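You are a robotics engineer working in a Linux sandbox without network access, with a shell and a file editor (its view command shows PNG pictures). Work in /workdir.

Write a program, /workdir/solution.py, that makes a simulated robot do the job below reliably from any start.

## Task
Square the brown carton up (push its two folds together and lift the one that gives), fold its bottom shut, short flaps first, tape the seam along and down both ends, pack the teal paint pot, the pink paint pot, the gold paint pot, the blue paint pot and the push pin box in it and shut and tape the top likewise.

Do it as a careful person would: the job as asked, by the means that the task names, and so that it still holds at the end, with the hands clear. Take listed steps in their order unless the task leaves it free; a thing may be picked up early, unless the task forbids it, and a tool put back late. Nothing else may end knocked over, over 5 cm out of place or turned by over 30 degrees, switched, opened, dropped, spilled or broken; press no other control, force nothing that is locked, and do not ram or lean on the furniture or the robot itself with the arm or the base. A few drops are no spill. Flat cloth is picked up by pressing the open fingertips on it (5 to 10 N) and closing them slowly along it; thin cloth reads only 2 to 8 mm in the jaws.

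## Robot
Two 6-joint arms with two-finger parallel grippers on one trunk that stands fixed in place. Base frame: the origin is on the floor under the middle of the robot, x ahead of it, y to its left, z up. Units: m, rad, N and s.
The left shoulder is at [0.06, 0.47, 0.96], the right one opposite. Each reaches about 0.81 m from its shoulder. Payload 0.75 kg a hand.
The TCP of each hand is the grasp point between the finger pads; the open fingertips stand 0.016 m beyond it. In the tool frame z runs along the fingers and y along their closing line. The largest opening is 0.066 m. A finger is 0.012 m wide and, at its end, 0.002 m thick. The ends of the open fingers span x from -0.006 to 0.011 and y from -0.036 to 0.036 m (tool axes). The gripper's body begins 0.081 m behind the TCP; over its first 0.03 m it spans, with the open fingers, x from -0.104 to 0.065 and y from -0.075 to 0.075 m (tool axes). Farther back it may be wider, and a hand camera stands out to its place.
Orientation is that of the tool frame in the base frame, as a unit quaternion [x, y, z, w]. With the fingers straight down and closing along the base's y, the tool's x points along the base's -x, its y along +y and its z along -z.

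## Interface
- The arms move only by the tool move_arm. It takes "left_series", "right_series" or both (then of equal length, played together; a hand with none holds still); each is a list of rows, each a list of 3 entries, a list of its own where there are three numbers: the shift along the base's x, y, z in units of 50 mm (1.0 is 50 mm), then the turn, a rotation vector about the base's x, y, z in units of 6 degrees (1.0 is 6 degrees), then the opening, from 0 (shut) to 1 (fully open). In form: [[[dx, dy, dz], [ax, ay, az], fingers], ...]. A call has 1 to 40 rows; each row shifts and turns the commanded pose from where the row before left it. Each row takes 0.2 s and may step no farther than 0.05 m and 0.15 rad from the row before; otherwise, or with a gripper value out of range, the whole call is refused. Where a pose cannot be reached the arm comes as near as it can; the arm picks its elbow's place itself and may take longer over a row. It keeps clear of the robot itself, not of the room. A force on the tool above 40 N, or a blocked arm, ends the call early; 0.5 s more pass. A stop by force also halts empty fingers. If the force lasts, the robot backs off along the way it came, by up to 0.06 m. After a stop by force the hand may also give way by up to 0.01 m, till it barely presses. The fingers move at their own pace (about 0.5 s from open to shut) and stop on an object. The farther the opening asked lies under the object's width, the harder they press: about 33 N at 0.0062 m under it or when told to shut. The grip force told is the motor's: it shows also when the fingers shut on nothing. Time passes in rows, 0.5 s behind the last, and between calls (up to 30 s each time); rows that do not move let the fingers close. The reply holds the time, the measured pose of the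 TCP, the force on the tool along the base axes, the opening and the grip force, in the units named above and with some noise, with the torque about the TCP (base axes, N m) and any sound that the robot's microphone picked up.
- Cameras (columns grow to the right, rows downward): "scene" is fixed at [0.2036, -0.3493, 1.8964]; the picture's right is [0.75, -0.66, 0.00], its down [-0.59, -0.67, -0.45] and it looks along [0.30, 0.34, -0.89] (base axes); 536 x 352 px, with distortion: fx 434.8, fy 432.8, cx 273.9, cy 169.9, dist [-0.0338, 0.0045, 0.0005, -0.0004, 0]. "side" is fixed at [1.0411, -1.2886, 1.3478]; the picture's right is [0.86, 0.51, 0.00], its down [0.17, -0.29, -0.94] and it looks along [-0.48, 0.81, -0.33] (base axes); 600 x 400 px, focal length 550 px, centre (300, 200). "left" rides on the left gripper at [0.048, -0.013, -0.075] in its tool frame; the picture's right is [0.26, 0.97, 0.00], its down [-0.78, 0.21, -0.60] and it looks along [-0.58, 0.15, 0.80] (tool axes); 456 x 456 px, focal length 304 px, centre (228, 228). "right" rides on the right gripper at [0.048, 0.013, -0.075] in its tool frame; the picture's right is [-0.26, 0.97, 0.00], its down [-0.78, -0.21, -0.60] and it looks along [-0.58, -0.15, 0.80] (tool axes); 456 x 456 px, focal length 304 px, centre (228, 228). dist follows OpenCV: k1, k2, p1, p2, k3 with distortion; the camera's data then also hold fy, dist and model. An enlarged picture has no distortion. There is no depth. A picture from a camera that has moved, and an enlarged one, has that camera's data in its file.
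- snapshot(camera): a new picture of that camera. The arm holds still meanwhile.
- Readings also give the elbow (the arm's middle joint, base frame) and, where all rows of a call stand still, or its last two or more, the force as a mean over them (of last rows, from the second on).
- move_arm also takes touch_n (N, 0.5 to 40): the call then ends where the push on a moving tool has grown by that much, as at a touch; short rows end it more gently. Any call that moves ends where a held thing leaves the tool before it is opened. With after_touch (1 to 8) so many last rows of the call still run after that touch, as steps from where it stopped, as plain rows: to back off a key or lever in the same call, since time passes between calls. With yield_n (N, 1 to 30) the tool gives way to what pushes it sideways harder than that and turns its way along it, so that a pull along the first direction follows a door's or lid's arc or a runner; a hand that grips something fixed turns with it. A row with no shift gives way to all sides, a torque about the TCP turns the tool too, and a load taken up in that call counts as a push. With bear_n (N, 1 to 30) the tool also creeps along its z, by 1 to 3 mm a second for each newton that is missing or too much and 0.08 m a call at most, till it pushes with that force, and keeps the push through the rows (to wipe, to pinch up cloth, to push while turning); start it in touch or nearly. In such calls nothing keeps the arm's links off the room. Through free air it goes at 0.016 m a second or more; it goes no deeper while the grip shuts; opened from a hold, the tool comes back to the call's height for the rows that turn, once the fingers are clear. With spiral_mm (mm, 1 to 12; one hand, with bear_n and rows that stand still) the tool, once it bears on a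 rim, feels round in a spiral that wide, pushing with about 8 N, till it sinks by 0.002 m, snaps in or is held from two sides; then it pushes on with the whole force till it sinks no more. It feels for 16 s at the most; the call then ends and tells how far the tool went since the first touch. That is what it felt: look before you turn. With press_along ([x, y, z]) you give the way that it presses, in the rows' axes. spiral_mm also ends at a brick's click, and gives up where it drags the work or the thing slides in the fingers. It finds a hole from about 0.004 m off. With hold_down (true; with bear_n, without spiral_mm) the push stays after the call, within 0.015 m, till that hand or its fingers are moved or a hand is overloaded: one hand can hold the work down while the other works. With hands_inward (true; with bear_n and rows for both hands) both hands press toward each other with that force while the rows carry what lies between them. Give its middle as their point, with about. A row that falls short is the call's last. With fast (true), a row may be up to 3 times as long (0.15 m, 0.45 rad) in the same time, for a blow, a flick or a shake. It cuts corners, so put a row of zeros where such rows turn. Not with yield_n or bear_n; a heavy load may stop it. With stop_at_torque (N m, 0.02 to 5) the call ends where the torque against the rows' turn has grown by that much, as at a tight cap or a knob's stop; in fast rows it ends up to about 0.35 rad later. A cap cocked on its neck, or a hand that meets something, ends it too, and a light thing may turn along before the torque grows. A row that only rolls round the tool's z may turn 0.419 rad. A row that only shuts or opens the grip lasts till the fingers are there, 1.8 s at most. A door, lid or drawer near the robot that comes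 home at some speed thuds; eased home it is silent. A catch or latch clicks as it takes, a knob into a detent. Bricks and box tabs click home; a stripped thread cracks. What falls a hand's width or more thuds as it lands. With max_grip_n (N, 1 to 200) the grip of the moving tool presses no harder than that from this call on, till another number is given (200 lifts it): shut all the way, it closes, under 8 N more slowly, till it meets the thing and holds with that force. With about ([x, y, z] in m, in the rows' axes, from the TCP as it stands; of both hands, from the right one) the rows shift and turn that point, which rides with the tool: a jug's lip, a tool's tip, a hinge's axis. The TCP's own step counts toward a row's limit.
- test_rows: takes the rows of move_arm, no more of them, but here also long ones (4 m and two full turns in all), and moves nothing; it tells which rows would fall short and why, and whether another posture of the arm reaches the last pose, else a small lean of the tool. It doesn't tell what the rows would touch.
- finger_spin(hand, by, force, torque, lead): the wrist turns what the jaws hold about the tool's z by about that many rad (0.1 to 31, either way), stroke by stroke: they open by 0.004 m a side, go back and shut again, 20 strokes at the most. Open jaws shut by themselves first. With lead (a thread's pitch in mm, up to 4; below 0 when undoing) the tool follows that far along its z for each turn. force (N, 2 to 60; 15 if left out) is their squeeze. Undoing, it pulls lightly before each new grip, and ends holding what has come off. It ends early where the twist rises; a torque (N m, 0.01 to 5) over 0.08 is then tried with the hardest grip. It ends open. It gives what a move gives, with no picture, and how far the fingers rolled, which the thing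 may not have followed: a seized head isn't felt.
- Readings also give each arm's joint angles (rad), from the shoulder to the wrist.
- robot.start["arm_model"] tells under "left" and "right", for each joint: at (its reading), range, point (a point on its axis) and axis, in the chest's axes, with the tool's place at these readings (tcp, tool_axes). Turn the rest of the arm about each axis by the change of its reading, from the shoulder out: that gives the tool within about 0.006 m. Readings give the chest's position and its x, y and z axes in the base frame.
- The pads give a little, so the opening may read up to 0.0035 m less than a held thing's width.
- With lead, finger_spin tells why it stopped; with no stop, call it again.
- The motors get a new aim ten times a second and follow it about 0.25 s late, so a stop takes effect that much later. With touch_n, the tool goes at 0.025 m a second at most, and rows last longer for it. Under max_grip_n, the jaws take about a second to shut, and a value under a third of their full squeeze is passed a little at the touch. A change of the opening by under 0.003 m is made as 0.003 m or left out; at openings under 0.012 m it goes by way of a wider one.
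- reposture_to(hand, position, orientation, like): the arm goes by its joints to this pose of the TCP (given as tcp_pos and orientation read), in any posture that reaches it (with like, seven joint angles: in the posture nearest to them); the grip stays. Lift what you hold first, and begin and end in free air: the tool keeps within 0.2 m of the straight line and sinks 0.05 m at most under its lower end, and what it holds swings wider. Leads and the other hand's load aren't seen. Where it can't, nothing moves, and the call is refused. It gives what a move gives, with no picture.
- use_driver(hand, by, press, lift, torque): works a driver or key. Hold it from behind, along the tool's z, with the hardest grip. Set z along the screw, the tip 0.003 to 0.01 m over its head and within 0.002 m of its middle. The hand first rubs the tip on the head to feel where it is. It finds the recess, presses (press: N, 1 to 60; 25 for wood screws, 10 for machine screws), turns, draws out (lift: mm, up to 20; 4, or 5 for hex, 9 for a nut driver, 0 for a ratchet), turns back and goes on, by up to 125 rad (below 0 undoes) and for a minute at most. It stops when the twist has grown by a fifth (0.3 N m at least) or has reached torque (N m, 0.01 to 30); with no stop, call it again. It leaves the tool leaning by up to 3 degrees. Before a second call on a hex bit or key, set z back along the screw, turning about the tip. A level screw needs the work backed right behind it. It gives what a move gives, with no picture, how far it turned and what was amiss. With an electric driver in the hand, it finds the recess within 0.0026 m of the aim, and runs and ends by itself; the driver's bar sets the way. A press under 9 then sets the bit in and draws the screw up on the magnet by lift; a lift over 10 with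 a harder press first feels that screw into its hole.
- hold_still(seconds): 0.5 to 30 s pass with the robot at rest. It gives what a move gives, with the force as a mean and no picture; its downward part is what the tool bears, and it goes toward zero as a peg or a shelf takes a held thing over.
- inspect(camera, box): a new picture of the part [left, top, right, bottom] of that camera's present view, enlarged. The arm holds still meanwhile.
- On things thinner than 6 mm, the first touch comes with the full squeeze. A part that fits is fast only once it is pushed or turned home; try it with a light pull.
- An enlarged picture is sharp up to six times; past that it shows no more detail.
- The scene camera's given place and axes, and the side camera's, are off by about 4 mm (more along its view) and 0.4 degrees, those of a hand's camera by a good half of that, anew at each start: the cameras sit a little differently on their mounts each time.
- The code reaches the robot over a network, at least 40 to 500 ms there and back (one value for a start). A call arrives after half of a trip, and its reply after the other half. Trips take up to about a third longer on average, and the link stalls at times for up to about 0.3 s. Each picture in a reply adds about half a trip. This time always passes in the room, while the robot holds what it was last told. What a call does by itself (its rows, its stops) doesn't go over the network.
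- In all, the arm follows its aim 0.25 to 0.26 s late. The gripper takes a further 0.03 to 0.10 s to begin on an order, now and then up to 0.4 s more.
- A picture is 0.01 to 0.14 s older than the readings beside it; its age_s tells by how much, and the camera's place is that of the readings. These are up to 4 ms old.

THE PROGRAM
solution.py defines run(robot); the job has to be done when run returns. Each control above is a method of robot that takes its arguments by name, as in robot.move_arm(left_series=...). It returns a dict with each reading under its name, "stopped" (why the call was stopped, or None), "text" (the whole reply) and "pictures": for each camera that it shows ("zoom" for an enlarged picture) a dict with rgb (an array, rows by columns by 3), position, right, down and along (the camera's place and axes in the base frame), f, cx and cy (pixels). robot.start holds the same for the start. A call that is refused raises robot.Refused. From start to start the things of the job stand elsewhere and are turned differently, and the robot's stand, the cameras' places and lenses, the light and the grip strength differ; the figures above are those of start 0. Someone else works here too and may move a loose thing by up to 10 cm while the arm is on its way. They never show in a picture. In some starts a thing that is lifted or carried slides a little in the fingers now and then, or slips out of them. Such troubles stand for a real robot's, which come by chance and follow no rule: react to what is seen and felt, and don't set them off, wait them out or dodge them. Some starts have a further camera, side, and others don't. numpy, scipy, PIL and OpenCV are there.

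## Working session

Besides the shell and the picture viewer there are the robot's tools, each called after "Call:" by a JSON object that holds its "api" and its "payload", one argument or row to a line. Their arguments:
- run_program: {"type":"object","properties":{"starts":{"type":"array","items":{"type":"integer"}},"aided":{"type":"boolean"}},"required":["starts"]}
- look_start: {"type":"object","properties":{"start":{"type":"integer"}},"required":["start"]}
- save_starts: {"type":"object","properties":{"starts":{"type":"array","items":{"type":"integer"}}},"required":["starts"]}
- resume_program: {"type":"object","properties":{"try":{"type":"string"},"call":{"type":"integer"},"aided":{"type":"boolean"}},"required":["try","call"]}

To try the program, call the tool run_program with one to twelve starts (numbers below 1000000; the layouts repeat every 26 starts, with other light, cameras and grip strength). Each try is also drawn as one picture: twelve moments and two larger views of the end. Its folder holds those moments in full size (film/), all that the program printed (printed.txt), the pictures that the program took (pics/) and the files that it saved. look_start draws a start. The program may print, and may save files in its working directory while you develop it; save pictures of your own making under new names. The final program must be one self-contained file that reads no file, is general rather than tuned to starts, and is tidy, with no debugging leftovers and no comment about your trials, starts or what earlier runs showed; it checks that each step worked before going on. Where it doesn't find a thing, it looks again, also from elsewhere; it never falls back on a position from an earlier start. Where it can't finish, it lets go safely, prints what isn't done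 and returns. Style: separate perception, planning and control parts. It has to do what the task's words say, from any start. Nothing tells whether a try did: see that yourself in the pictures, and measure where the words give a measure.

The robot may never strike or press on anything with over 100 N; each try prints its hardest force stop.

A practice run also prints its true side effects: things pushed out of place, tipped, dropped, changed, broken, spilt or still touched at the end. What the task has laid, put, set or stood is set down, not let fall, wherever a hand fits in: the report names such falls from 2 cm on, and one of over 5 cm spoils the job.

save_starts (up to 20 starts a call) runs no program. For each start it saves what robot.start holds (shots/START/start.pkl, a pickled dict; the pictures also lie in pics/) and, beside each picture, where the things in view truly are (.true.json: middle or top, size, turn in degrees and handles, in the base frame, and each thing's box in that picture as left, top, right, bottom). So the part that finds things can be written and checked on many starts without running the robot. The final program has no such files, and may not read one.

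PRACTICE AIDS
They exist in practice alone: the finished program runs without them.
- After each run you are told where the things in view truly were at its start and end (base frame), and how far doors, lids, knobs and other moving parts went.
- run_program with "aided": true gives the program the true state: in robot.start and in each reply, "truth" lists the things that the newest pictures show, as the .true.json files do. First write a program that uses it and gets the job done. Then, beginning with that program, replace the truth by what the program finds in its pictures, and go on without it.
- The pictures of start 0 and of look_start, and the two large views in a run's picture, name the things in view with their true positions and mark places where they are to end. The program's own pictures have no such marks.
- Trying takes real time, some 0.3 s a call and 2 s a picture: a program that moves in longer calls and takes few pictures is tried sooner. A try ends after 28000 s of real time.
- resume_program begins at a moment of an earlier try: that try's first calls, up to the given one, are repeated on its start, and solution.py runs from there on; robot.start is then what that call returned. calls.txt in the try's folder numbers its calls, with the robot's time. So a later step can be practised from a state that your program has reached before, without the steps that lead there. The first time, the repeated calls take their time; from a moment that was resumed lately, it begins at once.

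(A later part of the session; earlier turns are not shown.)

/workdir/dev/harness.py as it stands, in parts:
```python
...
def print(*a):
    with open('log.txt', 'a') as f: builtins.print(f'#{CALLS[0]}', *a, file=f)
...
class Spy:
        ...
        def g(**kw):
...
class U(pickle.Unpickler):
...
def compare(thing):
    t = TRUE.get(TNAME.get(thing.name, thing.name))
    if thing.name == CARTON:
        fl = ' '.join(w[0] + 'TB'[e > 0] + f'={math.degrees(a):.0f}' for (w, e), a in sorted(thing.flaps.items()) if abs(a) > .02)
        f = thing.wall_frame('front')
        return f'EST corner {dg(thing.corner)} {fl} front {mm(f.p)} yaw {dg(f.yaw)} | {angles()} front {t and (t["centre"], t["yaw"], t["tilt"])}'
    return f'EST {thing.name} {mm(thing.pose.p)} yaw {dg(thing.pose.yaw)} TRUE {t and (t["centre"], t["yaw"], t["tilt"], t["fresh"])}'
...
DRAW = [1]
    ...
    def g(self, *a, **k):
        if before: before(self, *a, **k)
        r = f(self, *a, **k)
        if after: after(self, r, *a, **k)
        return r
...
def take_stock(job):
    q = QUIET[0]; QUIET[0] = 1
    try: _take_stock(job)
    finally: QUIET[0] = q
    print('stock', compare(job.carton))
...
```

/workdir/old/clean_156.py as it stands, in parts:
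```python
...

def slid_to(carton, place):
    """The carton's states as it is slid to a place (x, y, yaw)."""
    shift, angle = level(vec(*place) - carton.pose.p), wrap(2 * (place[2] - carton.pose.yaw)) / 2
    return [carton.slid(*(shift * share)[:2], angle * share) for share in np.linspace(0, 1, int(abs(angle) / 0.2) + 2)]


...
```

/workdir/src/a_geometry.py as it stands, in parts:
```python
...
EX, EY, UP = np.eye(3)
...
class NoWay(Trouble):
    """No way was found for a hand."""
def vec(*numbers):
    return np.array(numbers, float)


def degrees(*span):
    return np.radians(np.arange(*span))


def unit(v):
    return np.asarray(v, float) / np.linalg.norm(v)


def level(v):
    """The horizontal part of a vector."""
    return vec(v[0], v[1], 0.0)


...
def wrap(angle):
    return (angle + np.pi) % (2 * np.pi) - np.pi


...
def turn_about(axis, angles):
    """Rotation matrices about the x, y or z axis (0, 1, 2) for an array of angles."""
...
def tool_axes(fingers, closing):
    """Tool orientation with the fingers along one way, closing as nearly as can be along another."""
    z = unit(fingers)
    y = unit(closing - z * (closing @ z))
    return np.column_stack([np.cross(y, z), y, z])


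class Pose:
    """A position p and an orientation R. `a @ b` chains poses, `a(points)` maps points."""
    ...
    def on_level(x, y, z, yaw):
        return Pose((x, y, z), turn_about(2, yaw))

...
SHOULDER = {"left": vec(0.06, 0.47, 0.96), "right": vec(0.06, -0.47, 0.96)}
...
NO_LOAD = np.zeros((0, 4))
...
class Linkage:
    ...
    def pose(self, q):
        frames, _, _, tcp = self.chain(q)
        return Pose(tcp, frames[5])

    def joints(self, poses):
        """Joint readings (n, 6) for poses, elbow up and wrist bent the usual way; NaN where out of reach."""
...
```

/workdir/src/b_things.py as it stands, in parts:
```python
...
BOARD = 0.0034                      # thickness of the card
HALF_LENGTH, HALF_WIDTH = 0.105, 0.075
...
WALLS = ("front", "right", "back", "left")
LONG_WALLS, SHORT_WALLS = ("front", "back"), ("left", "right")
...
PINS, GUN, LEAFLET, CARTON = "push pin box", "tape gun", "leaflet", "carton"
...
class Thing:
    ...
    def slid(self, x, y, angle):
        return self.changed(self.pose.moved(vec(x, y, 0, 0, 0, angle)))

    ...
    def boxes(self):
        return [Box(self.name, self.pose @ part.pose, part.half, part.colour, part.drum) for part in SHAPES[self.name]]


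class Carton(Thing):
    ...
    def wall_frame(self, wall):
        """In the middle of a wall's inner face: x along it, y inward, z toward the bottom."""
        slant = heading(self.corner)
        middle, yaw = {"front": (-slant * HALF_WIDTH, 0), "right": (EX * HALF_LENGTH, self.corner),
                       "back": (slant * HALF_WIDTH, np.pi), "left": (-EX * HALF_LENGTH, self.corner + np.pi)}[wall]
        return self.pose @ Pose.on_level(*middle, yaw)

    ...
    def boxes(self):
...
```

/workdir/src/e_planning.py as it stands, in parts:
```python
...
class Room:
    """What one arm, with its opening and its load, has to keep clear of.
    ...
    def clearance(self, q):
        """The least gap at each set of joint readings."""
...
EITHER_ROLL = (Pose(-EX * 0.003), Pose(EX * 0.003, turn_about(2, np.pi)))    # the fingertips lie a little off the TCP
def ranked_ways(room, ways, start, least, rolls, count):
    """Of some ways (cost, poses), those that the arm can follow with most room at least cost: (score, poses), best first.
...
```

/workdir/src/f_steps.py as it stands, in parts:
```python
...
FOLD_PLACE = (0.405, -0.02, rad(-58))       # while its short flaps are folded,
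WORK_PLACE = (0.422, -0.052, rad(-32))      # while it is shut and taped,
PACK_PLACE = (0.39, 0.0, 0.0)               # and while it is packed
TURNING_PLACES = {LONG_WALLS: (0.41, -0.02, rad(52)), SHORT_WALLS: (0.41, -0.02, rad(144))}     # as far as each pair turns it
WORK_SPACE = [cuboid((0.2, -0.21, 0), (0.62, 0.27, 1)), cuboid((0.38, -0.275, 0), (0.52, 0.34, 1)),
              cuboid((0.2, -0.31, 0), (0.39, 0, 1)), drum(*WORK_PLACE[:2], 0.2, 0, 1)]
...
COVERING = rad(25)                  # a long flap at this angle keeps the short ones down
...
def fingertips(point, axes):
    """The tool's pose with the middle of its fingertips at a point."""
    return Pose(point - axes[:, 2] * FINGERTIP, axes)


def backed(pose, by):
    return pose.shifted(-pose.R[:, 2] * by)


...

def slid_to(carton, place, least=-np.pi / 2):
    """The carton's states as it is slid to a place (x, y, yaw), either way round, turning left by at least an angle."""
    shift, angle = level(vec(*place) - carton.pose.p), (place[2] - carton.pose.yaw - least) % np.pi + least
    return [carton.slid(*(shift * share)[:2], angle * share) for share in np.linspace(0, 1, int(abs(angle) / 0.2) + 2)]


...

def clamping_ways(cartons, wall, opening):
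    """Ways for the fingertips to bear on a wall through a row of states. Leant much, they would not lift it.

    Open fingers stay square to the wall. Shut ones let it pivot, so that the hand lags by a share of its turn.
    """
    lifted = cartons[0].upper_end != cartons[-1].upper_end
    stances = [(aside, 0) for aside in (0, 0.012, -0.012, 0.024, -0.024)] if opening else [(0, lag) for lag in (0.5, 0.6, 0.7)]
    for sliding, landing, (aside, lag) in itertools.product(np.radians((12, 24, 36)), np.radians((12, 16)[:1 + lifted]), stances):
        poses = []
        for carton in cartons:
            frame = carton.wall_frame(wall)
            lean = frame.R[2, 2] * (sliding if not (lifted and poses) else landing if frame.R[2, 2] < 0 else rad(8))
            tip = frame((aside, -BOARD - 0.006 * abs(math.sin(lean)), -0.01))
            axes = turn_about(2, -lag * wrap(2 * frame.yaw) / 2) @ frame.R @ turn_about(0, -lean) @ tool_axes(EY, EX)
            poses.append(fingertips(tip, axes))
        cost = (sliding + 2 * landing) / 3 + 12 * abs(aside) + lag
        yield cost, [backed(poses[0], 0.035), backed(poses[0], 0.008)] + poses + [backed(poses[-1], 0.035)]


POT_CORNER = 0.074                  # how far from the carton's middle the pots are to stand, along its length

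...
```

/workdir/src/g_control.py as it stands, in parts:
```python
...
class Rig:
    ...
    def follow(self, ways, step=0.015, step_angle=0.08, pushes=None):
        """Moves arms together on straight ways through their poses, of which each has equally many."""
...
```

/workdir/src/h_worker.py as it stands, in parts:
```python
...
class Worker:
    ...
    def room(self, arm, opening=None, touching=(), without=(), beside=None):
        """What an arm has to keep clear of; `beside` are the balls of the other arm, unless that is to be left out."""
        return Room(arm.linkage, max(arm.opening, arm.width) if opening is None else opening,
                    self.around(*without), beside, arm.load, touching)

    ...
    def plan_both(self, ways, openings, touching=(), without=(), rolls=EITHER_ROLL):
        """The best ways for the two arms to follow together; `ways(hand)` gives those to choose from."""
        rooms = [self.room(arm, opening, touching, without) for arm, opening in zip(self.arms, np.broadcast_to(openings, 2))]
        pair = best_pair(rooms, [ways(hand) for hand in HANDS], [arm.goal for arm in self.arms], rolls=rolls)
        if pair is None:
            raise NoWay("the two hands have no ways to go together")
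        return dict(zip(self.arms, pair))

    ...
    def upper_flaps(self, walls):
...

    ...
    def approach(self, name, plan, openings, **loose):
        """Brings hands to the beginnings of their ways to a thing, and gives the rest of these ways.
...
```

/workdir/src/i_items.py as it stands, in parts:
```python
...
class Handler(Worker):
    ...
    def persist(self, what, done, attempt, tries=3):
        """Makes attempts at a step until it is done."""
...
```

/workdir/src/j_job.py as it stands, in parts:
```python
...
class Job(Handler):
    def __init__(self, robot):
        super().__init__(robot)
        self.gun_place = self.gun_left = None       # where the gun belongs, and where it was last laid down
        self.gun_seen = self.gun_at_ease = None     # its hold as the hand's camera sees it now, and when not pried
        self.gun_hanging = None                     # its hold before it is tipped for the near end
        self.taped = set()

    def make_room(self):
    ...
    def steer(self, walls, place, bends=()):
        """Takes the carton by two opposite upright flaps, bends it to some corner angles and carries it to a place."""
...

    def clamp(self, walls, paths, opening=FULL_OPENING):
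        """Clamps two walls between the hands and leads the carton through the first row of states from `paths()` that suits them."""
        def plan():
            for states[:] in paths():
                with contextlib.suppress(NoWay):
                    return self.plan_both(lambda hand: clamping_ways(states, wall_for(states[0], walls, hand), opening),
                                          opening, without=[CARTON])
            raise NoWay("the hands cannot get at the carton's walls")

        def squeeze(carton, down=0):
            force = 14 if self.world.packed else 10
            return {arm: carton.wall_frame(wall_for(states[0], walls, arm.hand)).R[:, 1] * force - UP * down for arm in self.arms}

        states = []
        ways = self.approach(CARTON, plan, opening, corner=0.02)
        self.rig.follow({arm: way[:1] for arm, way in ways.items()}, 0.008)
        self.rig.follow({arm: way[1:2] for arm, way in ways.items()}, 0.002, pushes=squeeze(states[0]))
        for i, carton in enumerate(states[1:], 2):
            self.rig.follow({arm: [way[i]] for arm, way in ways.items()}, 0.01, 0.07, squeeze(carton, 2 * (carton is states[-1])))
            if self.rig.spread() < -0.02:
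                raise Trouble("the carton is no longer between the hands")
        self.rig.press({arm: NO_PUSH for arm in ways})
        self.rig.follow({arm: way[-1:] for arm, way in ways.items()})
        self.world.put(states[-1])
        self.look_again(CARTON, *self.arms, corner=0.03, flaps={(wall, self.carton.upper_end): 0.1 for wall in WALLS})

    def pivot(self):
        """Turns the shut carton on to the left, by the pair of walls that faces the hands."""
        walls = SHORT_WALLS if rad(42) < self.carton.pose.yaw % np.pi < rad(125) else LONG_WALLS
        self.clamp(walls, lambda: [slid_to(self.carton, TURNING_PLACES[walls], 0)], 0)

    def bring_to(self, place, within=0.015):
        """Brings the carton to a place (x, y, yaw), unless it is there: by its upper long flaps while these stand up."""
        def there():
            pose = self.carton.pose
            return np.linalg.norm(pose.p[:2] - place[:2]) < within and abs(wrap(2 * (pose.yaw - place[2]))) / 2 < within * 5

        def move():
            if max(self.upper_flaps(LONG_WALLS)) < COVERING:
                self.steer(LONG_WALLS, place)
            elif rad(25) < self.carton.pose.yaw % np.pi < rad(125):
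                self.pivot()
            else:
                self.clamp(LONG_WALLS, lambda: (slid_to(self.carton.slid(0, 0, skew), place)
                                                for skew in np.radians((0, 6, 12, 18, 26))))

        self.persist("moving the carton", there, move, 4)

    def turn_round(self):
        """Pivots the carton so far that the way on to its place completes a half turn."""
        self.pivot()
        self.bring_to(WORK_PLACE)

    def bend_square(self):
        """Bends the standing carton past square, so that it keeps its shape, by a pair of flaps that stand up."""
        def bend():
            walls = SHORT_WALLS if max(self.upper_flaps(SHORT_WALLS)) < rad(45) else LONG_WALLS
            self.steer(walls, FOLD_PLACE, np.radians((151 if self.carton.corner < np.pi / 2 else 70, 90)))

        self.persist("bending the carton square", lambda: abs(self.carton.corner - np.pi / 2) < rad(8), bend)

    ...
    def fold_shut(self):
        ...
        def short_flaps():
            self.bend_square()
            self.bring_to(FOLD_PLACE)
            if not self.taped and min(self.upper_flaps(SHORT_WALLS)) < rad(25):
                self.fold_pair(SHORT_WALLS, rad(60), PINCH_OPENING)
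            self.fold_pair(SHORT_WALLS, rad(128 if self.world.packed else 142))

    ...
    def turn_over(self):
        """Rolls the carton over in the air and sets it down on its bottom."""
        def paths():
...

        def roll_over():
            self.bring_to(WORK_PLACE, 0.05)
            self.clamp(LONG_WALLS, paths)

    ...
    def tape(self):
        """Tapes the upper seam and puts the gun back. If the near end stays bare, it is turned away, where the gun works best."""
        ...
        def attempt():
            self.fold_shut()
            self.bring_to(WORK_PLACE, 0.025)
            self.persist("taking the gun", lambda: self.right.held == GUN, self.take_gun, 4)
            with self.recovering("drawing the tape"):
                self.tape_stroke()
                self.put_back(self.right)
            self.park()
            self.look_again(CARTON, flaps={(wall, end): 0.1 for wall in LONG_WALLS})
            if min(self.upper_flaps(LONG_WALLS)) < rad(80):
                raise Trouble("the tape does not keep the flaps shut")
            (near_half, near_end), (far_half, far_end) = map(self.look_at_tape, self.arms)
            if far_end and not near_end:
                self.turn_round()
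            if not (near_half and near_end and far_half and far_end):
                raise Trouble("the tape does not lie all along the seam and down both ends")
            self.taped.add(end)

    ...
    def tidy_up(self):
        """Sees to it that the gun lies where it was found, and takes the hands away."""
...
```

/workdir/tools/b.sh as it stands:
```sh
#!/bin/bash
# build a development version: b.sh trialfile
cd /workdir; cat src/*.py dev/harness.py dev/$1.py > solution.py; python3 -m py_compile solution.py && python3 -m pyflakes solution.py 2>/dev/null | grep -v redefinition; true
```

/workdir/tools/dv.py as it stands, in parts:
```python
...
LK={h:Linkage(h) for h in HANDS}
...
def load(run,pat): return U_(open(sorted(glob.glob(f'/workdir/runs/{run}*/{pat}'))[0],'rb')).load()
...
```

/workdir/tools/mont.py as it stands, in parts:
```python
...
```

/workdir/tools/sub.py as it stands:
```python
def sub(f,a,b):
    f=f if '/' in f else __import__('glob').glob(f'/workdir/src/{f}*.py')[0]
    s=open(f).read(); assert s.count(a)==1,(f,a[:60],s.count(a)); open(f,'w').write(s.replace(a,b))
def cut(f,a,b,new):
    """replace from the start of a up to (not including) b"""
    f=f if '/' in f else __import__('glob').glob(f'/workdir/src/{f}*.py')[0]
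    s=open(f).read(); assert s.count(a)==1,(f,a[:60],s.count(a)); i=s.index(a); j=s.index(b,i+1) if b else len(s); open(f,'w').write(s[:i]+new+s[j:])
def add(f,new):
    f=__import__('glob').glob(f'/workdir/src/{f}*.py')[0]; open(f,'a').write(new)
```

```bash
cd /workdir; grep -v "  tape \|gun seen\|redness\|drive" runs/160_start132/log.txt | cut -c1-230 | head -90
```

```text
#1048 > clamp    | TRUE 
#1053    measure share 0.93 of 271 EST corner 87.3 bT=90 bB=90 fT=90 fB=90 lT=90 lB=90 rT=90 rB=90 front 396.3 -113.8 789.7 yaw 151.3 | TRUE bB=90 bT=90 fB=90 fT=90 lT=90 lW=88 rT=90 rW=88 front ([0.395, -0.117, 0.79], 151.0, 90)
#1058      span 1.0 TRUE bB=90 bT=90 fB=90 fT=90 lT=90 lW=88 rT=90 rW=88 [0.399, -0.116, 0.79] 90
#1059      span 1.0 TRUE bB=90 bT=90 fB=90 fT=90 lT=90 lW=88 rT=90 rW=88 [0.411, -0.113, 0.79] 90
#1060      span 1.0 TRUE bB=90 bT=90 fB=90 fT=90 lT=90 lW=88 rT=90 rW=88 [0.424, -0.113, 0.79] 90
#1061      span -0.1 TRUE bB=90 bT=90 fB=90 fT=90 lT=90 lW=88 rT=90 rW=88 [0.436, -0.109, 0.79] 90
#1062      span -0.2 TRUE bB=90 bT=90 fB=90 fT=90 lT=90 lW=88 rT=90 rW=88 [0.447, -0.103, 0.79] 90
#1063      span -0.2 TRUE bB=90 bT=90 fB=90 fT=90 lT=90 lW=88 rT=90 rW=88 [0.455, -0.095, 0.79] 90
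#1064      span 0.1 TRUE bB=90 bT=90 fB=90 fT=90 lT=90 lW=88 rT=90 rW=88 [0.468, -0.084, 0.79] 90
#1065      span 0.2 TRUE bB=90 bT=90 fB=90 fT=90 lT=90 lW=88 rT=90 rW=88 [0.475, -0.072, 0.79] 90
#1066      span -0.2 TRUE bB=90 bT=90 fB=90 fT=90 lT=90 lW=88 rT=90 rW=88 [0.476, -0.059, 0.79] 90
#1071    measure share 0.71 of 269 EST corner 87.5 bT=89 bB=90 fT=89 fB=90 lT=90 lB=90 rT=90 rB=90 front 474.8 -56.8 789.7 yaw -132.3 | TRUE bB=90 bT=90 fB=90 fT=90 lT=90 lW=88 rT=90 rW=88 front ([0.476, -0.059, 0.79], -132.0, 90)
#1071 > clamp    | TRUE bB=90 bT=90 fB=90 fT=90 lT=90 lW=88 rT=90 rW=88
#1077    measure share 0.89 of 265 EST corner 87.6 bT=89 bB=90 fT=89 fB=90 lT=90 lB=90 rT=90 rB=90 front 475.9 -56.9 789.7 yaw -132.9 | TRUE bB=90 bT=90 fT=90 lT=90 lW=88 rB=90 rT=90 rW=88 front ([0.476, -0.059, 0.79], -132.0, 90)
#1083      span 0.9 TRUE bB=90 bT=90 fT=90 lT=90 lW=88 rB=90 rT=90 rW=88 [0.477, -0.058, 0.79] 90
#1084      span 1.1 TRUE bB=90 bT=90 fT=90 lT=90 lW=88 rB=90 rT=90 rW=88 [0.483, -0.052, 0.79] 90
#1085      span 0.5 TRUE bB=90 bT=90 fT=90 lT=90 lW=88 rB=90 rT=90 rW=88 [0.479, -0.036, 0.79] 90
#1086      span 1.2 TRUE bB=90 bT=90 fT=90 lT=90 lW=88 rB=90 rT=90 rW=88 [0.473, -0.024, 0.79] 90
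#1087      span 0.4 TRUE bB=90 bT=90 fT=90 lT=90 lW=88 rB=90 rT=90 rW=88 [0.464, -0.013, 0.79] 90
#1088      span 0.6 TRUE bB=90 bT=90 fT=90 lT=90 lW=88 rB=90 rT=90 rW=88 [0.452, -0.009, 0.79] 90
#1089      span 0.6 TRUE bB=90 bT=90 fT=90 lT=90 lW=88 rB=90 rT=90 rW=88 [0.439, -0.009, 0.79] 90
#1090      span -3.0 TRUE bB=90 bT=90 fT=90 lT=90 lW=88 rB=90 rT=90 rW=88 [0.424, -0.016, 0.79] 90
#1091      span -3.2 TRUE bB=90 bT=90 fT=90 lT=90 lW=88 rB=90 rT=90 rW=88 [0.422, -0.018, 0.79] 90
#1092      span -2.5 TRUE bB=90 bT=90 fT=90 lT=90 lW=88 rB=90 rT=90 rW=88 [0.421, -0.017, 0.79] 90
#1097    measure share 0.09 of 237 EST corner 87.7 bT=89 bB=90 fT=89 fB=90 lT=90 lB=90 rT=90 rB=90 front 452.8 40.7 789.7 yaw -37.3 | TRUE bT=90 fB=90 fT=90 lT=90 lW=88 rT=90 rW=88 front ([0.421, -0.016, 0.79], -43.0, 90)
#1097    measure share 0.87 of 210 EST corner 88.2 bT=89 bB=90 fT=89 fB=90 lT=90 lB=90 rT=90 rB=90 front 421.7 -16.3 789.7 yaw -43.3 | TRUE bT=90 fB=90 fT=90 lT=90 lW=88 rT=90 rW=88 front ([0.421, -0.016, 0.79], -43.0, 90)
#1097 > clamp   | TRUE bT=90 fB=90 fT=90 lT=90 lW=88 rT=90 rW=88
#1104    measure share 0.94 of 235 EST corner 88.5 bT=89 bB=90 fT=89 fB=90 lT=90 lB=90 rT=90 rB=90 front 419.4 -14.0 789.7 yaw -42.0 | TRUE bT=90 fB=90 fT=90 lT=90 lW=88 rT=90 rW=88 front ([0.42, -0.014, 0.79], -42.0, 90)
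#1109      span 0.4 TRUE bT=90 fB=90 fT=90 lT=90 lW=88 rT=90 rW=88 [0.415, -0.005, 0.79] 90
#1110      span -0.1 TRUE bT=90 fB=90 fT=90 lT=90 lW=88 rT=90 rW=88 [0.434, 0.033, 0.79] 90
#1115    measure share 0.40 of 236 EST corner 88.6 bT=89 bB=90 fT=91 fB=90 lT=90 lB=90 rT=90 rB=90 front 460.2 15.6 789.7 yaw -31.5 | TRUE bT=90 fB=90 fT=90 lT=90 lW=88 rT=90 rW=88 front ([0.434, 0.033, 0.79], -31.0, 90)
#1115    measure share 0.77 of 236 EST corner 88.9 bT=89 bB=90 fT=91 fB=90 lT=90 lB=90 rT=90 rB=90 front 435.0 31.3 789.7 yaw -31.4 | TRUE bT=90 fB=90 fT=90 lT=90 lW=88 rT=90 rW=88 front ([0.434, 0.033, 0.79], -31.0, 90)
#1115 > clamp   | TRUE bT=90 fB=90 fT=90 lT=90 lW=88 rT=90 rW=88
#1120    measure share 0.94 of 232 EST corner 88.5 bT=89 bB=90 fT=91 fB=90 lT=90 lB=90 rT=90 rB=90 front 433.8 32.5 789.7 yaw -30.6 | TRUE bT=90 fB=90 fT=90 lT=90 lW=88 rT=90 rW=88 front ([0.434, 0.033, 0.79], -31.0, 90)
#1125      span 1.5 TRUE bT=90 fB=90 fT=90 lT=90 lW=88 rT=90 rW=88 [0.435, 0.036, 0.79] 90
#1126      span 0.2 TRUE bT=90 fB=90 fT=90 lT=90 lW=88 rT=90 rW=88 [0.436, 0.035, 0.79] 90
#1131    measure share 0.61 of 232 EST corner 88.7 bT=89 bB=90 fT=91 fB=90 lT=90 lB=90 rT=90 rB=90 front 461.6 19.0 789.7 yaw -30.6 | TRUE bT=90 fB=90 fT=90 lT=90 lW=88 rT=90 rW=88 front ([0.436, 0.035, 0.79], -31.0, 90)
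#1131    measure share 0.95 of 254 EST corner 88.4 bT=89 bB=90 fT=91 fB=90 lT=90 lB=90 rT=90 rB=90 front 435.9 34.6 789.7 yaw -30.8 | TRUE bT=90 fB=90 fT=90 lT=90 lW=88 rT=90 rW=88 front ([0.436, 0.035, 0.79], -31.0, 90)
#1131 > clamp   | TRUE bT=90 fB=90 fT=90 lT=90 lW=88 rT=90 rW=88
#1136    measure share 0.95 of 234 EST corner 88.6 bT=89 bB=90 fT=91 fB=90 lT=90 lB=90 rT=90 rB=90 front 436.0 34.2 789.7 yaw -31.1 | TRUE bT=90 fB=90 fT=90 lT=90 lW=88 rT=90 rW=88 front ([0.436, 0.035, 0.79], -31.0, 90)
#1142      span 1.5 TRUE bT=90 fB=90 fT=90 lT=90 lW=88 rT=90 rW=88 [0.436, 0.037, 0.79] 90
#1143      span -0.3 TRUE bT=90 fB=90 fT=90 lT=90 lW=88 rT=90 rW=88 [0.436, 0.035, 0.79] 90
#1148    measure share 0.46 of 248 EST corner 88.8 bT=89 bB=90 fT=90 fB=90 lT=90 lB=90 rT=90 rB=90 front 461.8 17.1 789.7 yaw -31.5 | TRUE bT=90 fB=90 fT=90 lT=90 lW=88 rT=90 rW=88 front ([0.436, 0.034, 0.79], -31.0, 90)
#1148    measure share 0.92 of 257 EST corner 88.3 bT=89 bB=90 fT=91 fB=90 lT=90 lB=90 rT=90 rB=90 front 435.4 34.2 789.7 yaw -30.6 | TRUE bT=90 fB=90 fT=90 lT=90 lW=88 rT=90 rW=88 front ([0.436, 0.034, 0.79], -31.0, 90)
#1148 Traceback (most recent call last):
  File "solution.py", line 2780, in run
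    try: trial(job)
         ~~~~~^^^^^
  File "solution.py", line 2882, in trial
    job.turn_round()
    ~~~~~~~~~~~~~~^^
  File "solution.py", line 2204, in turn_round
    self.bring_to(WORK_PLACE)
    ~~~~~~~~~~~~~^^^^^^^^^^^^
  File "solution.py", line 2199, in bring_to
    self.persist("moving the carton", there, move, 4)
    ~~~~~~~~~~~~^^^^^^^^^^^^^^^^^^^^^^^^^^^^^^^^^^^^^
  File "solution.py", line 1916, in persist
    raise Trouble(f"{what} did not work")
<run_path>.Trouble: moving the carton did not work

#1148 end, cpu 13.9 TRUE bT=90 fB=90 fT=90 lT=90 lW=88 rT=90 rW=88
```

View /workdir/runs/160_start132/film.png

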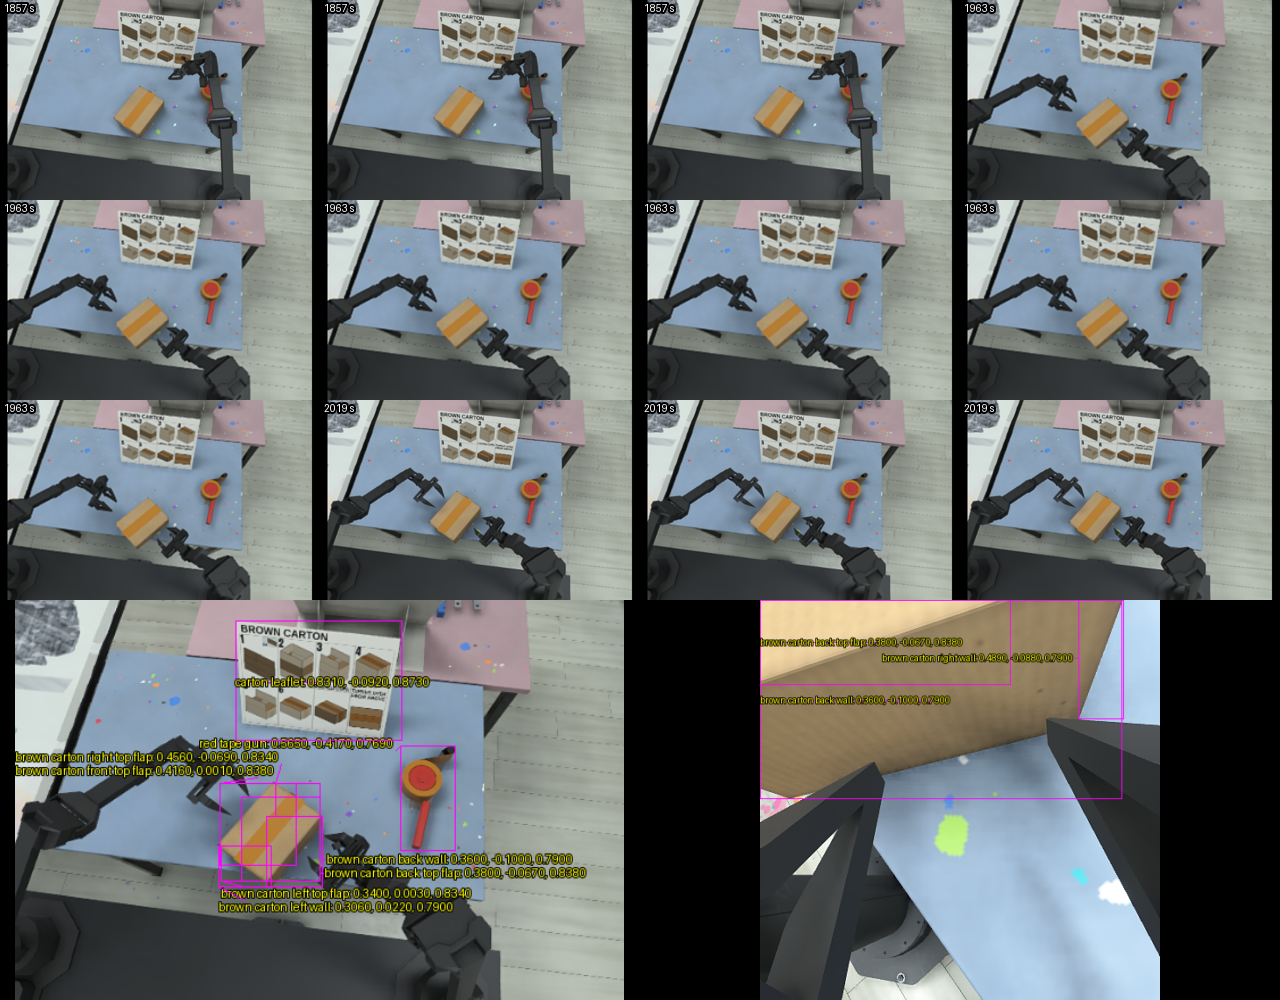

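```bash
cd /workdir; cat > tools/rec.py <<'EOF'
from dv import *
run,a,b=sys.argv[1],int(sys.argv[2]),int(sys.argv[3])
R=pickle.load(open(glob.glob(f'/workdir/runs/{run}*/rec.pkl')[0],'rb'))
for c,h,goal,q,aim,hd,push,F,T,n in R:
    if a<=c<=b:
        L=LK[h]; p=L.pose(q); g=L.pose(goal)
        print(c,h[0],n,'p',(p.p*1e3).round(),'off',((p.p-g.p)*1e3).round(1),'z',p.R[:,2].round(2),'push',push.round(0),'F',F.round(0))
EOF
python3 tools/rec.py 160_start132 1121 1128; python3 tools/rec.py 160_start132 1080 1094; grep -n "mass\|weigh" -i shots/*/pics/*.true.json | head -3
```

```text
1121 l 1 p [435.  84. 836.] off [-0.9 -3.6  0.2] z [-0.44 -0.69 -0.58] push [0. 0. 0.] F [12. -6. -4.]
1121 r 1 p [ 324. -137.  818.] off [ 2.1  1.5 -0.8] z [ 0.37  0.69 -0.62] push [0. 0. 0.] F [ 4.  4. -6.]
1122 l 1 p [435.  85. 837.] off [-1.5 -3.   0.6] z [-0.43 -0.69 -0.58] push [0. 0. 0.] F [11. -5. -5.]
1122 r 1 p [ 321. -139.  817.] off [-0.7 -0.8 -1.7] z [ 0.37  0.69 -0.62] push [0. 0. 0.] F [ 3.  3. -6.]
1123 l 1 p [437.  89. 836.] off [1.1 0.9 0. ] z [-0.43 -0.69 -0.58] push [0. 0. 0.] F [10. -5. -4.]
1123 r 1 p [ 322. -139.  820.] off [ 0.4 -0.5  0.8] z [ 0.38  0.69 -0.62] push [0. 0. 0.] F [ 4.  3. -5.]
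1124 l 4 p [425.  71. 822.] off [-0.2  1.8  2.1] z [-0.43 -0.69 -0.58] push [0. 0. 0.] F [-2.  3.  3.]
1124 r 4 p [ 333. -119.  804.] off [ 0.4 -0.3  0.9] z [ 0.38  0.69 -0.62] push [0. 0. 0.] F [-3. -4.  4.]
1125 l 4 p [423.  65. 817.] off [0.6 1.9 1.4] z [-0.43 -0.69 -0.58] push [ -7. -12.  -0.] F [-2. 17.  2.]
1125 r 4 p [ 338. -114.  801.] off [ 2.1 -0.2  2.8] z [ 0.39  0.69 -0.61] push [ 7. 12. -0.] F [-10. -19.   6.]
1126 l 4 p [452.  48. 814.] off [ 2.9  3.4 -0.6] z [-0.44 -0.68 -0.58] push [ -7. -12.  -2.] F [-6. 17.  3.]
1126 r 4 p [ 360. -127.  802.] off [1.2 3.9 3.6] z [ 0.39  0.69 -0.61] push [ 7. 12. -2.] F [-11. -14.   4.]
1127 l 4 p [452.  47. 815.] off [3.2 2.4 0.5] z [-0.44 -0.68 -0.58] push [0. 0. 0.] F [ 2. -2. -4.]
1127 r 4 p [ 358. -131.  798.] off [-0.7 -0.2 -0.9] z [ 0.4   0.68 -0.62] push [0. 0. 0.] F [1. 2. 0.]
1128 l 3 p [466.  70. 835.] off [ 2.3  1.4 -0.4] z [-0.45 -0.68 -0.58] push [0. 0. 0.] F [ 1. -1. -4.]
1128 r 3 p [ 344. -155.  819.] off [-0.3  0.1 -0. ] z [ 0.4   0.68 -0.62] push [0. 0. 0.] F [ 3.  5. -5.]
1080 l 1 p [504. 119. 829.] off [-1.8  0.6 -1.5] z [-0.25 -0.77 -0.58] push [0. 0. 0.] F [-5.  2.  2.]
1080 r 1 p [ 321. -126.  824.] off [-2.3  1.6  0.1] z [ 0.14  0.77 -0.62] push [0. 0. 0.] F [ 4.  4. -5.]
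1081 l 1 p [505. 119. 829.] off [-1.4  0.6 -1.7] z [-0.25 -0.77 -0.58] push [0. 0. 0.] F [-0.  0.  2.]
1081 r 1 p [ 323. -128.  823.] off [-0.9 -0.3 -0.2] z [ 0.15  0.77 -0.62] push [0. 0. 0.] F [ 3.  4. -3.]
1082 l 4 p [501.  97. 816.] off [ 1.  -0.   0.9] z [-0.25 -0.77 -0.58] push [0. 0. 0.] F [-10.   6.   2.]
1082 r 4 p [ 327. -108.  806.] off [-0.8 -1.9 -2. ] z [ 0.14  0.77 -0.63] push [0. 0. 0.] F [-3. -5.  4.]
1083 l 4 p [499.  91. 812.] off [0.5 0.8 2.1] z [-0.25 -0.78 -0.58] push [ -9. -11.   0.] F [ 0. 14.  4.]
1083 r 4 p [ 329. -100.  804.] off [ 0.3 -0.2  1.4] z [ 0.15  0.77 -0.62] push [ 9. 11. -0.] F [-16. -17.   6.]
1084 l 3 p [482. 103. 810.] off [ 2.7  2.1 -1. ] z [-0.19 -0.79 -0.58] push [ -7. -12.   0.] F [17.  6. -5.]
1084 r 3 p [ 347. -112.  805.] off [1.1 1.9 2.4] z [ 0.11  0.78 -0.61] push [ 7. 12. -0.] F [-12. -13.   5.]
1085 l 3 p [463. 111. 811.] off [4.4 2.4 0.5] z [-0.13 -0.81 -0.57] push [ -5. -13.   0.] F [13.  7. -4.]
1085 r 3 p [ 363. -120.  806.] off [-2.3  4.4  3.1] z [ 0.06  0.79 -0.61] push [ 5. 13. -0.] F [-10. -12.   3.]
1086 l 3 p [444. 116. 812.] off [6.9 3.3 1. ] z [-0.06 -0.82 -0.57] push [ -2. -14.   0.] F [12.  7. -5.]
1086 r 3 p [ 382. -127.  804.] off [-3.9  4.1  1.6] z [ 0.01  0.79 -0.62] push [ 2. 14. -0.] F [-10. -13.   3.]
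1087 l 3 p [424. 116. 813.] off [9.2 4.1 1.5] z [ 0.01 -0.82 -0.57] push [  1. -14.   0.] F [ 9. 10. -6.]
1087 r 3 p [ 402. -130.  803.] off [-5.9  3.9  0.4] z [-0.03  0.78 -0.62] push [-1. 14. -0.] F [ -7. -12.   4.]
1088 l 3 p [404. 112. 814.] off [12.1  4.5  1.9] z [ 0.08 -0.82 -0.57] push [  3. -14.   0.] F [ 7. 10. -6.]
1088 r 3 p [ 424. -132.  802.] off [-5.   1.1 -0.6] z [-0.07  0.78 -0.63] push [-3. 14. -0.] F [ -6. -14.   3.]
1089 l 3 p [384. 104. 814.] off [13.   4.3  1.3] z [ 0.15 -0.81 -0.56] push [  6. -13.   0.] F [ 4. 10. -6.]
1089 r 3 p [ 446. -130.  800.] off [-3.2 -2.1 -2.4] z [-0.11  0.77 -0.63] push [-6. 13. -0.] F [ -5. -14.   3.]
1090 l 3 p [360.  87. 816.] off [ 8.4 -1.1  3.1] z [ 0.2  -0.8  -0.56] push [  8. -11.   0.] F [ 0.  6. -7.]
1090 r 3 p [ 466. -123.  800.] off [-2.1 -3.9 -2.6] z [-0.15  0.76 -0.63] push [-8. 11. -0.] F [ -2. -14.   3.]
1091 l 3 p [340.  70. 816.] off [ 6.6 -3.2  3. ] z [ 0.26 -0.79 -0.56] push [ 10. -10.   0.] F [-2.  5. -6.]
1091 r 3 p [ 483. -112.  800.] off [-1.4 -6.  -2.5] z [-0.19  0.76 -0.63] push [-10.  10.  -0.] F [ -2. -14.   3.]
1092 l 3 p [327.  55. 817.] off [ 8.3 -0.5  3. ] z [ 0.32 -0.77 -0.56] push [12. -8. -2.] F [-6.  7.  3.]
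1092 r 3 p [498. -98. 800.] off [-0.5 -7.4 -2.8] z [-0.23  0.74 -0.63] push [-12.   8.  -2.] F [ -1. -13.   7.]
1093 l 4 p [321.  53. 814.] off [ 1.8 -2.5  0.8] z [ 0.32 -0.76 -0.56] push [0. 0. 0.] F [ 1. -0.  2.]
1093 r 4 p [501. -96. 799.] off [ 2.1 -5.4 -3.1] z [-0.22  0.74 -0.63] push [0. 0. 0.] F [-2. -2. -3.]
1094 l 3 p [309.  78. 835.] off [ 1.1 -3.   1.2] z [ 0.31 -0.77 -0.56] push [0. 0. 0.] F [ 2. -5. -5.]
1094 r 3 p [ 506. -122.  818.] off [-1.4 -3.7 -5.5] z [-0.23  0.74 -0.63] push [0. 0. 0.] F [ 4.  2. -4.]
```

```bash
cd /workdir; cat > /tmp/e3.py <<'EOF'
from sub import *
cut('f','TURNING_PLACES = ','WORK_SPACE = ','')
sub('f','''WORK_PLACE = (0.422, -0.052, rad(-32))      # while it is shut and taped,
''','''WORK_PLACE = (0.422, -0.052, rad(-32))      # while it is shut and taped,
TURN_PLACE = (0.41, -0.02, rad(70))         # halfway through being turned round,
''')
sub('f','''def slid_to(carton, place, least=-np.pi / 2):
    """The carton's states as it is slid to a place (x, y, yaw), either way round, turning left by at least an angle."""
    shift, angle = level(vec(*place) - carton.pose.p), (place[2] - carton.pose.yaw - least) % np.pi + least
''','''def slid_to(carton, place):
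    """The carton's states as it is slid to a place (x, y, yaw)."""
    shift, angle = level(vec(*place) - carton.pose.p), wrap(2 * (place[2] - carton.pose.yaw)) / 2
''')
cut('f','def clamping_ways(cartons, wall, opening):','POT_CORNER = ','''def bearing(carton, side):
    """A frame like a wall's, where open fingers bear on one of the carton's sides: even ones are walls, odd ones corners."""
    wall = WALLS[side // 2]
    corner = Pose.on_level((HALF_LENGTH if wall in LONG_WALLS else HALF_WIDTH) + BOARD, -BOARD, 0, np.pi / 4)
    return carton.wall_frame(wall) @ (corner @ Pose(EY * (FULL_OPENING / 2 + BOARD)) if side % 2 else Pose())


def side_for(cartons, sides, hand):
    """Of some sides, the one that faces a hand halfway through a row of states."""
    return min(sides, key=lambda side: bearing(cartons[len(cartons) // 2], side).R[1, 1] * SHOULDER[hand][1])


def next_stage(carton, place):
    """The place as far as which one pair of sides leads the carton toward another place. A long way is taken to the left."""
    yaw = carton.pose.yaw
    return *place[:2], yaw + min((place[2] - yaw + rad(25)) % np.pi - rad(25), rad(53) - (yaw + rad(28)) % (np.pi / 4))


def clamping_ways(cartons, side):
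    """Ways for the open fingertips to bear on a side through a row of states. Leant much, they would not lift the carton."""
    lifted = cartons[0].upper_end != cartons[-1].upper_end
    for sliding, landing, aside in itertools.product(np.radians((12, 24, 36)), np.radians((12, 16)[:1 + lifted]),
                                                     (0,) if side % 2 else (0, 0.012, -0.012, 0.024, -0.024)):
        poses = []
        for carton in cartons:
            frame = bearing(carton, side)
            lean = frame.R[2, 2] * (sliding if not (lifted and poses) else landing if frame.R[2, 2] < 0 else rad(8))
            tip = frame((aside, -BOARD - 0.006 * abs(math.sin(lean)), -0.01))
            poses.append(fingertips(tip, frame.R @ turn_about(0, -lean) @ tool_axes(EY, EX)))
        cost = (sliding + 2 * landing) / 3 + 12 * abs(aside)
        yield cost, [backed(poses[0], 0.035), backed(poses[0], 0.008)] + poses + [backed(poses[-1], 0.035)]


''')
sub('f','def bearing(carton, side):','''LONG_SIDES, ALL_SIDES = (0, 4), range(8)


def bearing(carton, side):''')
cut('j','    def clamp(self, walls, paths, opening=FULL_OPENING):','        self.rig.follow({arm: way[:1] for arm, way in ways.items()}, 0.008)\n        self.rig.follow({arm: way[1:2] for arm, way in ways.items()}, 0.002','''    def clamp(self, sides, paths):
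        """Clamps the carton by two of some sides, and leads it through the first row of states from `paths()` that suits the hands."""
        def plan():
            for states[:] in paths():
                with contextlib.suppress(NoWay):
                    return self.plan_both(lambda hand: clamping_ways(states, side_for(states, sides, hand)),
                                          FULL_OPENING, without=[CARTON])
            raise NoWay("the hands cannot get at the carton's sides")

        def squeeze(carton, down=0):
            force = 14 if self.world.packed else 10
            return {arm: unit(carton.pose.p - bearing(carton, side_for(states, sides, arm.hand)).p) * force - UP * down
                    for arm in self.arms}

        states = []
        ways = self.approach(CARTON, plan, FULL_OPENING, corner=0.02)
''')
cut('j','    def pivot(self):','    def bend_square(self):','''    def bring_to(self, place, within=0.015):
        """Brings the carton to a place (x, y, yaw), unless it is there.

        It is led by its upper long flaps while these stand up, else by its long walls; by its corners only once it cannot shear.
        """
        def there():
            pose = self.carton.pose
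            return np.linalg.norm(pose.p[:2] - place[:2]) < within and abs(wrap(2 * (pose.yaw - place[2]))) / 2 < within * 5

        def move():
            if max(self.upper_flaps(LONG_WALLS)) < COVERING:
                self.steer(LONG_WALLS, place)
            elif self.stiff:
                self.clamp(ALL_SIDES, lambda: [slid_to(self.carton, next_stage(self.carton, place))])
            else:
                self.clamp(LONG_SIDES, lambda: (slid_to(self.carton.slid(0, 0, skew), place)
                                                for skew in np.radians((0, 6, 12, 18, 26))))

        self.persist("moving the carton", there, move, 5)

''')
sub('j','self.clamp(LONG_WALLS, paths)','self.clamp(LONG_SIDES, paths)')
sub('j','''        self.taped = set()
''','''        self.stiff = False                          # whether tape keeps the carton from shearing
        self.taped = set()                          # its ends that are taped in full
''')
sub('j','if not self.taped and min(self.upper_flaps(SHORT_WALLS)) < rad(25):','if not self.stiff and min(self.upper_flaps(SHORT_WALLS)) < rad(25):')
sub('j','''            if far_end and not near_end:
                self.turn_round()
''','''            self.stiff |= bool(near_half and far_half)
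            if self.stiff and far_end and not near_end:
                self.bring_to(TURN_PLACE, 0.04)
''')
EOF
PYTHONPATH=$PYTHONPATH:tools python3 /tmp/e3.py; cat > tools/turn6.py <<'EOF'
from dv import *
for run,tag in (('157_start132','done'),('157_start132','btaped')):
  job,T=load(run,f'cp_{tag}_*'); c0=job.carton
  print(tag)
  for goal,yaws in ((TURN_PLACE,(-45,-38,-32,-27,-20,-10,10,18,25)),(WORK_PLACE,(55,63,70,100,108,115,135,148,160,170))):
    for a in yaws:
      row=''
      for place in ((.422,-.052),(.41,-.02),(.38,0),(.46,0),(.38,-.095),(.46,-.095)):
        c=slid_to(c0,(*place,rad(a)))[-1]; nx=next_stage(c,goal); st=slid_to(c,nx)
        n=[]
        for arm in job.arms:
            w=side_for(st,ALL_SIDES,arm.hand)
            R=ranked_ways(job.room(arm,FULL_OPENING,(),[CARTON]),clamping_ways(st,w),arm.goal,.003,EITHER_ROLL,64)
            gap=9
            for r in R[:1]:
                    q=arm.linkage.joints(r[1][:1]); gap=min(gap,Room(arm.linkage,FULL_OPENING,c.boxes(),None,NO_LOAD,()).clearance(q)[0])
            n.append(f'{len(R)}({gap*1e3:.0f})' if R else '0')
        try: job.plan_both(lambda hand: clamping_ways(st,side_for(st,ALL_SIDES,hand)),FULL_OPENING,without=[CARTON]); ok='+'
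        except NoWay: ok='-'
        row+='  '+'/'.join(n)+ok
      print(a,'->',round(math.degrees(nx[2])%180),'side',w,row)
EOF
python3 tools/turn6.py
```

```text
done
-45 -> 160 side 7   3(22)/5(21)+  3(22)/5(21)+  3(22)/4(21)+  3(22)/5(21)+  3(22)/4(21)+  3(22)/4(21)+
-38 -> 160 side 7   3(22)/5(21)+  3(22)/5(21)+  3(22)/4(21)+  3(22)/5(21)+  3(22)/4(21)+  3(22)/4(21)+
-32 -> 160 side 7   3(22)/5(21)+  3(22)/5(21)+  3(22)/4(21)+  3(22)/5(21)+  3(22)/4(21)+  3(22)/3(21)+
-27 -> 25 side 0   17(30)/19(30)+  19(30)/19(30)+  19(30)/16(30)+  13(29)/20(29)+  19(29)/15(30)+  0/21(29)-
-20 -> 25 side 0   19(30)/21(29)+  19(30)/20(29)+  19(30)/20(29)+  19(30)/20(33)+  19(30)/18(30)+  9(29)/22(29)+
-10 -> 25 side 0   19(30)/21(29)+  19(30)/20(29)+  19(30)/20(29)+  19(30)/21(29)+  19(30)/21(29)+  19(29)/18(29)+
10 -> 25 side 0   19(30)/22(29)+  19(30)/20(29)+  19(30)/20(29)+  19(30)/21(29)+  19(29)/19(29)+  19(29)/21(29)+
18 -> 70 side 1   2(20)/3(21)+  4(20)/3(21)+  4(20)/2(21)+  0/4(20)-  4(20)/2(21)+  0/4(20)-
25 -> 70 side 1   4(20)/4(20)+  4(20)/4(20)+  4(20)/4(21)+  4(20)/4(20)+  4(20)/3(20)+  0/4(20)-
55 -> 70 side 1   4(20)/5(23)+  4(20)/5(23)+  4(20)/5(23)+  4(20)/5(23)+  4(20)/4(23)+  4(20)/4(23)+
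63 -> 115 side 6   15(30)/18(30)+  17(30)/18(30)+  17(30)/14(30)+  11(30)/22(29)+  17(30)/14(30)+  2(29)/20(29)+
70 -> 115 side 6   17(30)/21(29)+  17(30)/21(29)+  17(30)/20(30)+  17(30)/25(29)+  17(30)/17(29)+  11(29)/23(29)+
100 -> 115 side 6   17(30)/25(29)+  17(30)/25(29)+  17(30)/24(29)+  17(30)/25(29)+  17(30)/20(29)+  17(30)/19(29)+
108 -> 148 side 7   5(21)/4(21)+  5(21)/4(22)+  5(21)/3(22)+  5(21)/5(21)+  5(21)/3(22)+  1(21)/4(21)+
115 -> 148 side 7   5(21)/5(21)+  5(21)/5(21)+  5(21)/4(21)+  5(21)/5(24)+  5(21)/4(21)+  5(21)/4(21)+
135 -> 148 side 7   5(21)/5(21)+  5(21)/5(24)+  5(21)/5(24)+  5(21)/5(24)+  5(21)/4(21)+  5(21)/4(21)+
148 -> 148 side 7   5(21)/5(21)+  4(21)/5(24)+  4(21)/4(24)+  5(21)/5(21)+  4(21)/4(21)+  4(21)/3(21)+
160 -> 148 side 7   3(22)/5(21)+  3(22)/5(21)+  1(22)/4(21)+  4(21)/1(21)+  0/5(21)-  4(24)/2(21)+
170 -> 148 side 0   10(29)/16(30)+  10(29)/16(30)+  10(29)/16(30)+  10(29)/16(30)+  10(29)/16(30)+  10(29)/12(30)+
btaped
-45 -> 160 side 1   5(23)/6(23)+  5(23)/6(23)+  5(23)/6(23)+  5(23)/6(23)+  5(23)/5(23)+  5(23)/5(23)+
-38 -> 160 side 1   5(23)/6(23)+  5(23)/6(23)+  5(23)/6(23)+  5(23)/6(23)+  5(23)/5(23)+  5(23)/5(23)+
-32 -> 160 side 1   5(23)/6(23)+  5(23)/6(23)+  5(23)/6(23)+  5(23)/6(23)+  5(23)/5(23)+  5(23)/5(23)+
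-27 -> 25 side 0   25(34)/28(36)+  28(34)/27(36)+  28(36)/24(34)+  19(34)/30(36)+  28(34)/25(29)+  2(29)/30(36)+
-20 -> 25 side 0   28(34)/30(36)+  28(36)/30(36)+  28(36)/29(36)+  28(34)/30(36)+  28(34)/27(29)+  14(34)/30(36)+
-10 -> 25 side 0   28(36)/30(36)+  28(36)/30(36)+  28(36)/30(36)+  28(36)/30(36)+  28(36)/30(36)+  28(34)/26(35)+
10 -> 25 side 0   28(36)/30(36)+  28(36)/30(36)+  28(36)/30(36)+  28(36)/30(36)+  28(36)/25(35)+  28(36)/29(35)+
18 -> 70 side 7   3(21)/5(24)+  6(22)/5(24)+  6(24)/3(22)+  0/6(26)-  5(21)/2(21)+  0/5(22)-
25 -> 70 side 7   6(22)/6(26)+  6(24)/6(26)+  6(26)/5(24)+  6(21)/6(26)+  6(24)/5(21)+  0/6(26)-
55 -> 70 side 7   6(26)/6(25)+  6(26)/6(26)+  6(26)/6(26)+  6(26)/6(26)+  6(26)/5(25)+  6(26)/5(25)+
63 -> 115 side 2   23(34)/25(34)+  29(34)/25(34)+  29(36)/20(34)+  15(29)/29(36)+  28(34)/16(29)+  0/29(34)-
70 -> 115 side 2   29(34)/30(36)+  29(36)/29(36)+  29(36)/27(34)+  29(34)/30(36)+  29(36)/25(29)+  15(30)/28(34)+
100 -> 115 side 2   29(36)/30(35)+  29(36)/30(36)+  29(36)/30(36)+  29(36)/30(36)+  29(36)/25(35)+  29(36)/25(35)+
108 -> 148 side 1   6(23)/6(25)+  6(23)/6(25)+  6(25)/5(25)+  6(21)/6(25)+  6(23)/5(20)+  2(20)/6(23)+
115 -> 148 side 1   6(25)/6(25)+  6(25)/6(25)+  6(25)/6(25)+  6(23)/6(25)+  6(25)/6(21)+  6(20)/6(23)+
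135 -> 148 side 1   6(25)/6(25)+  6(25)/6(25)+  6(25)/6(25)+  6(25)/6(25)+  6(25)/5(25)+  6(25)/5(25)+
148 -> 148 side 1   6(25)/6(25)+  6(25)/6(25)+  6(25)/6(25)+  6(25)/6(25)+  6(25)/5(25)+  6(25)/5(25)+
160 -> 148 side 1   5(23)/6(23)+  5(23)/6(23)+  5(23)/6(25)+  6(25)/4(20)+  2(23)/6(25)+  6(23)/5(21)+
170 -> 148 side 0   15(29)/25(34)+  15(29)/25(34)+  15(29)/25(34)+  15(29)/25(34)+  15(29)/25(34)+  15(29)/21(34)+
```

```bash
cd /workdir; cat > dev/t.py <<'EOF'
RESUME=[('157_start132','btaped'),('157_start132','done')]
def trial(job):
    DRAW[0]=0; QUIET[0]=0; job.stiff=True
    job.bring_to(TURN_PLACE,.04)
    job.take_stock()
    print('TURNED', compare(job.carton))
    job.taped.discard(job.carton.upper_end)
    job.tape()
    print('TAPED', compare(job.carton))
    if job.world.packed: job.tidy_up()
    else: job.turn_over()
EOF
tools/b.sh t
```

```text
(no output)
```

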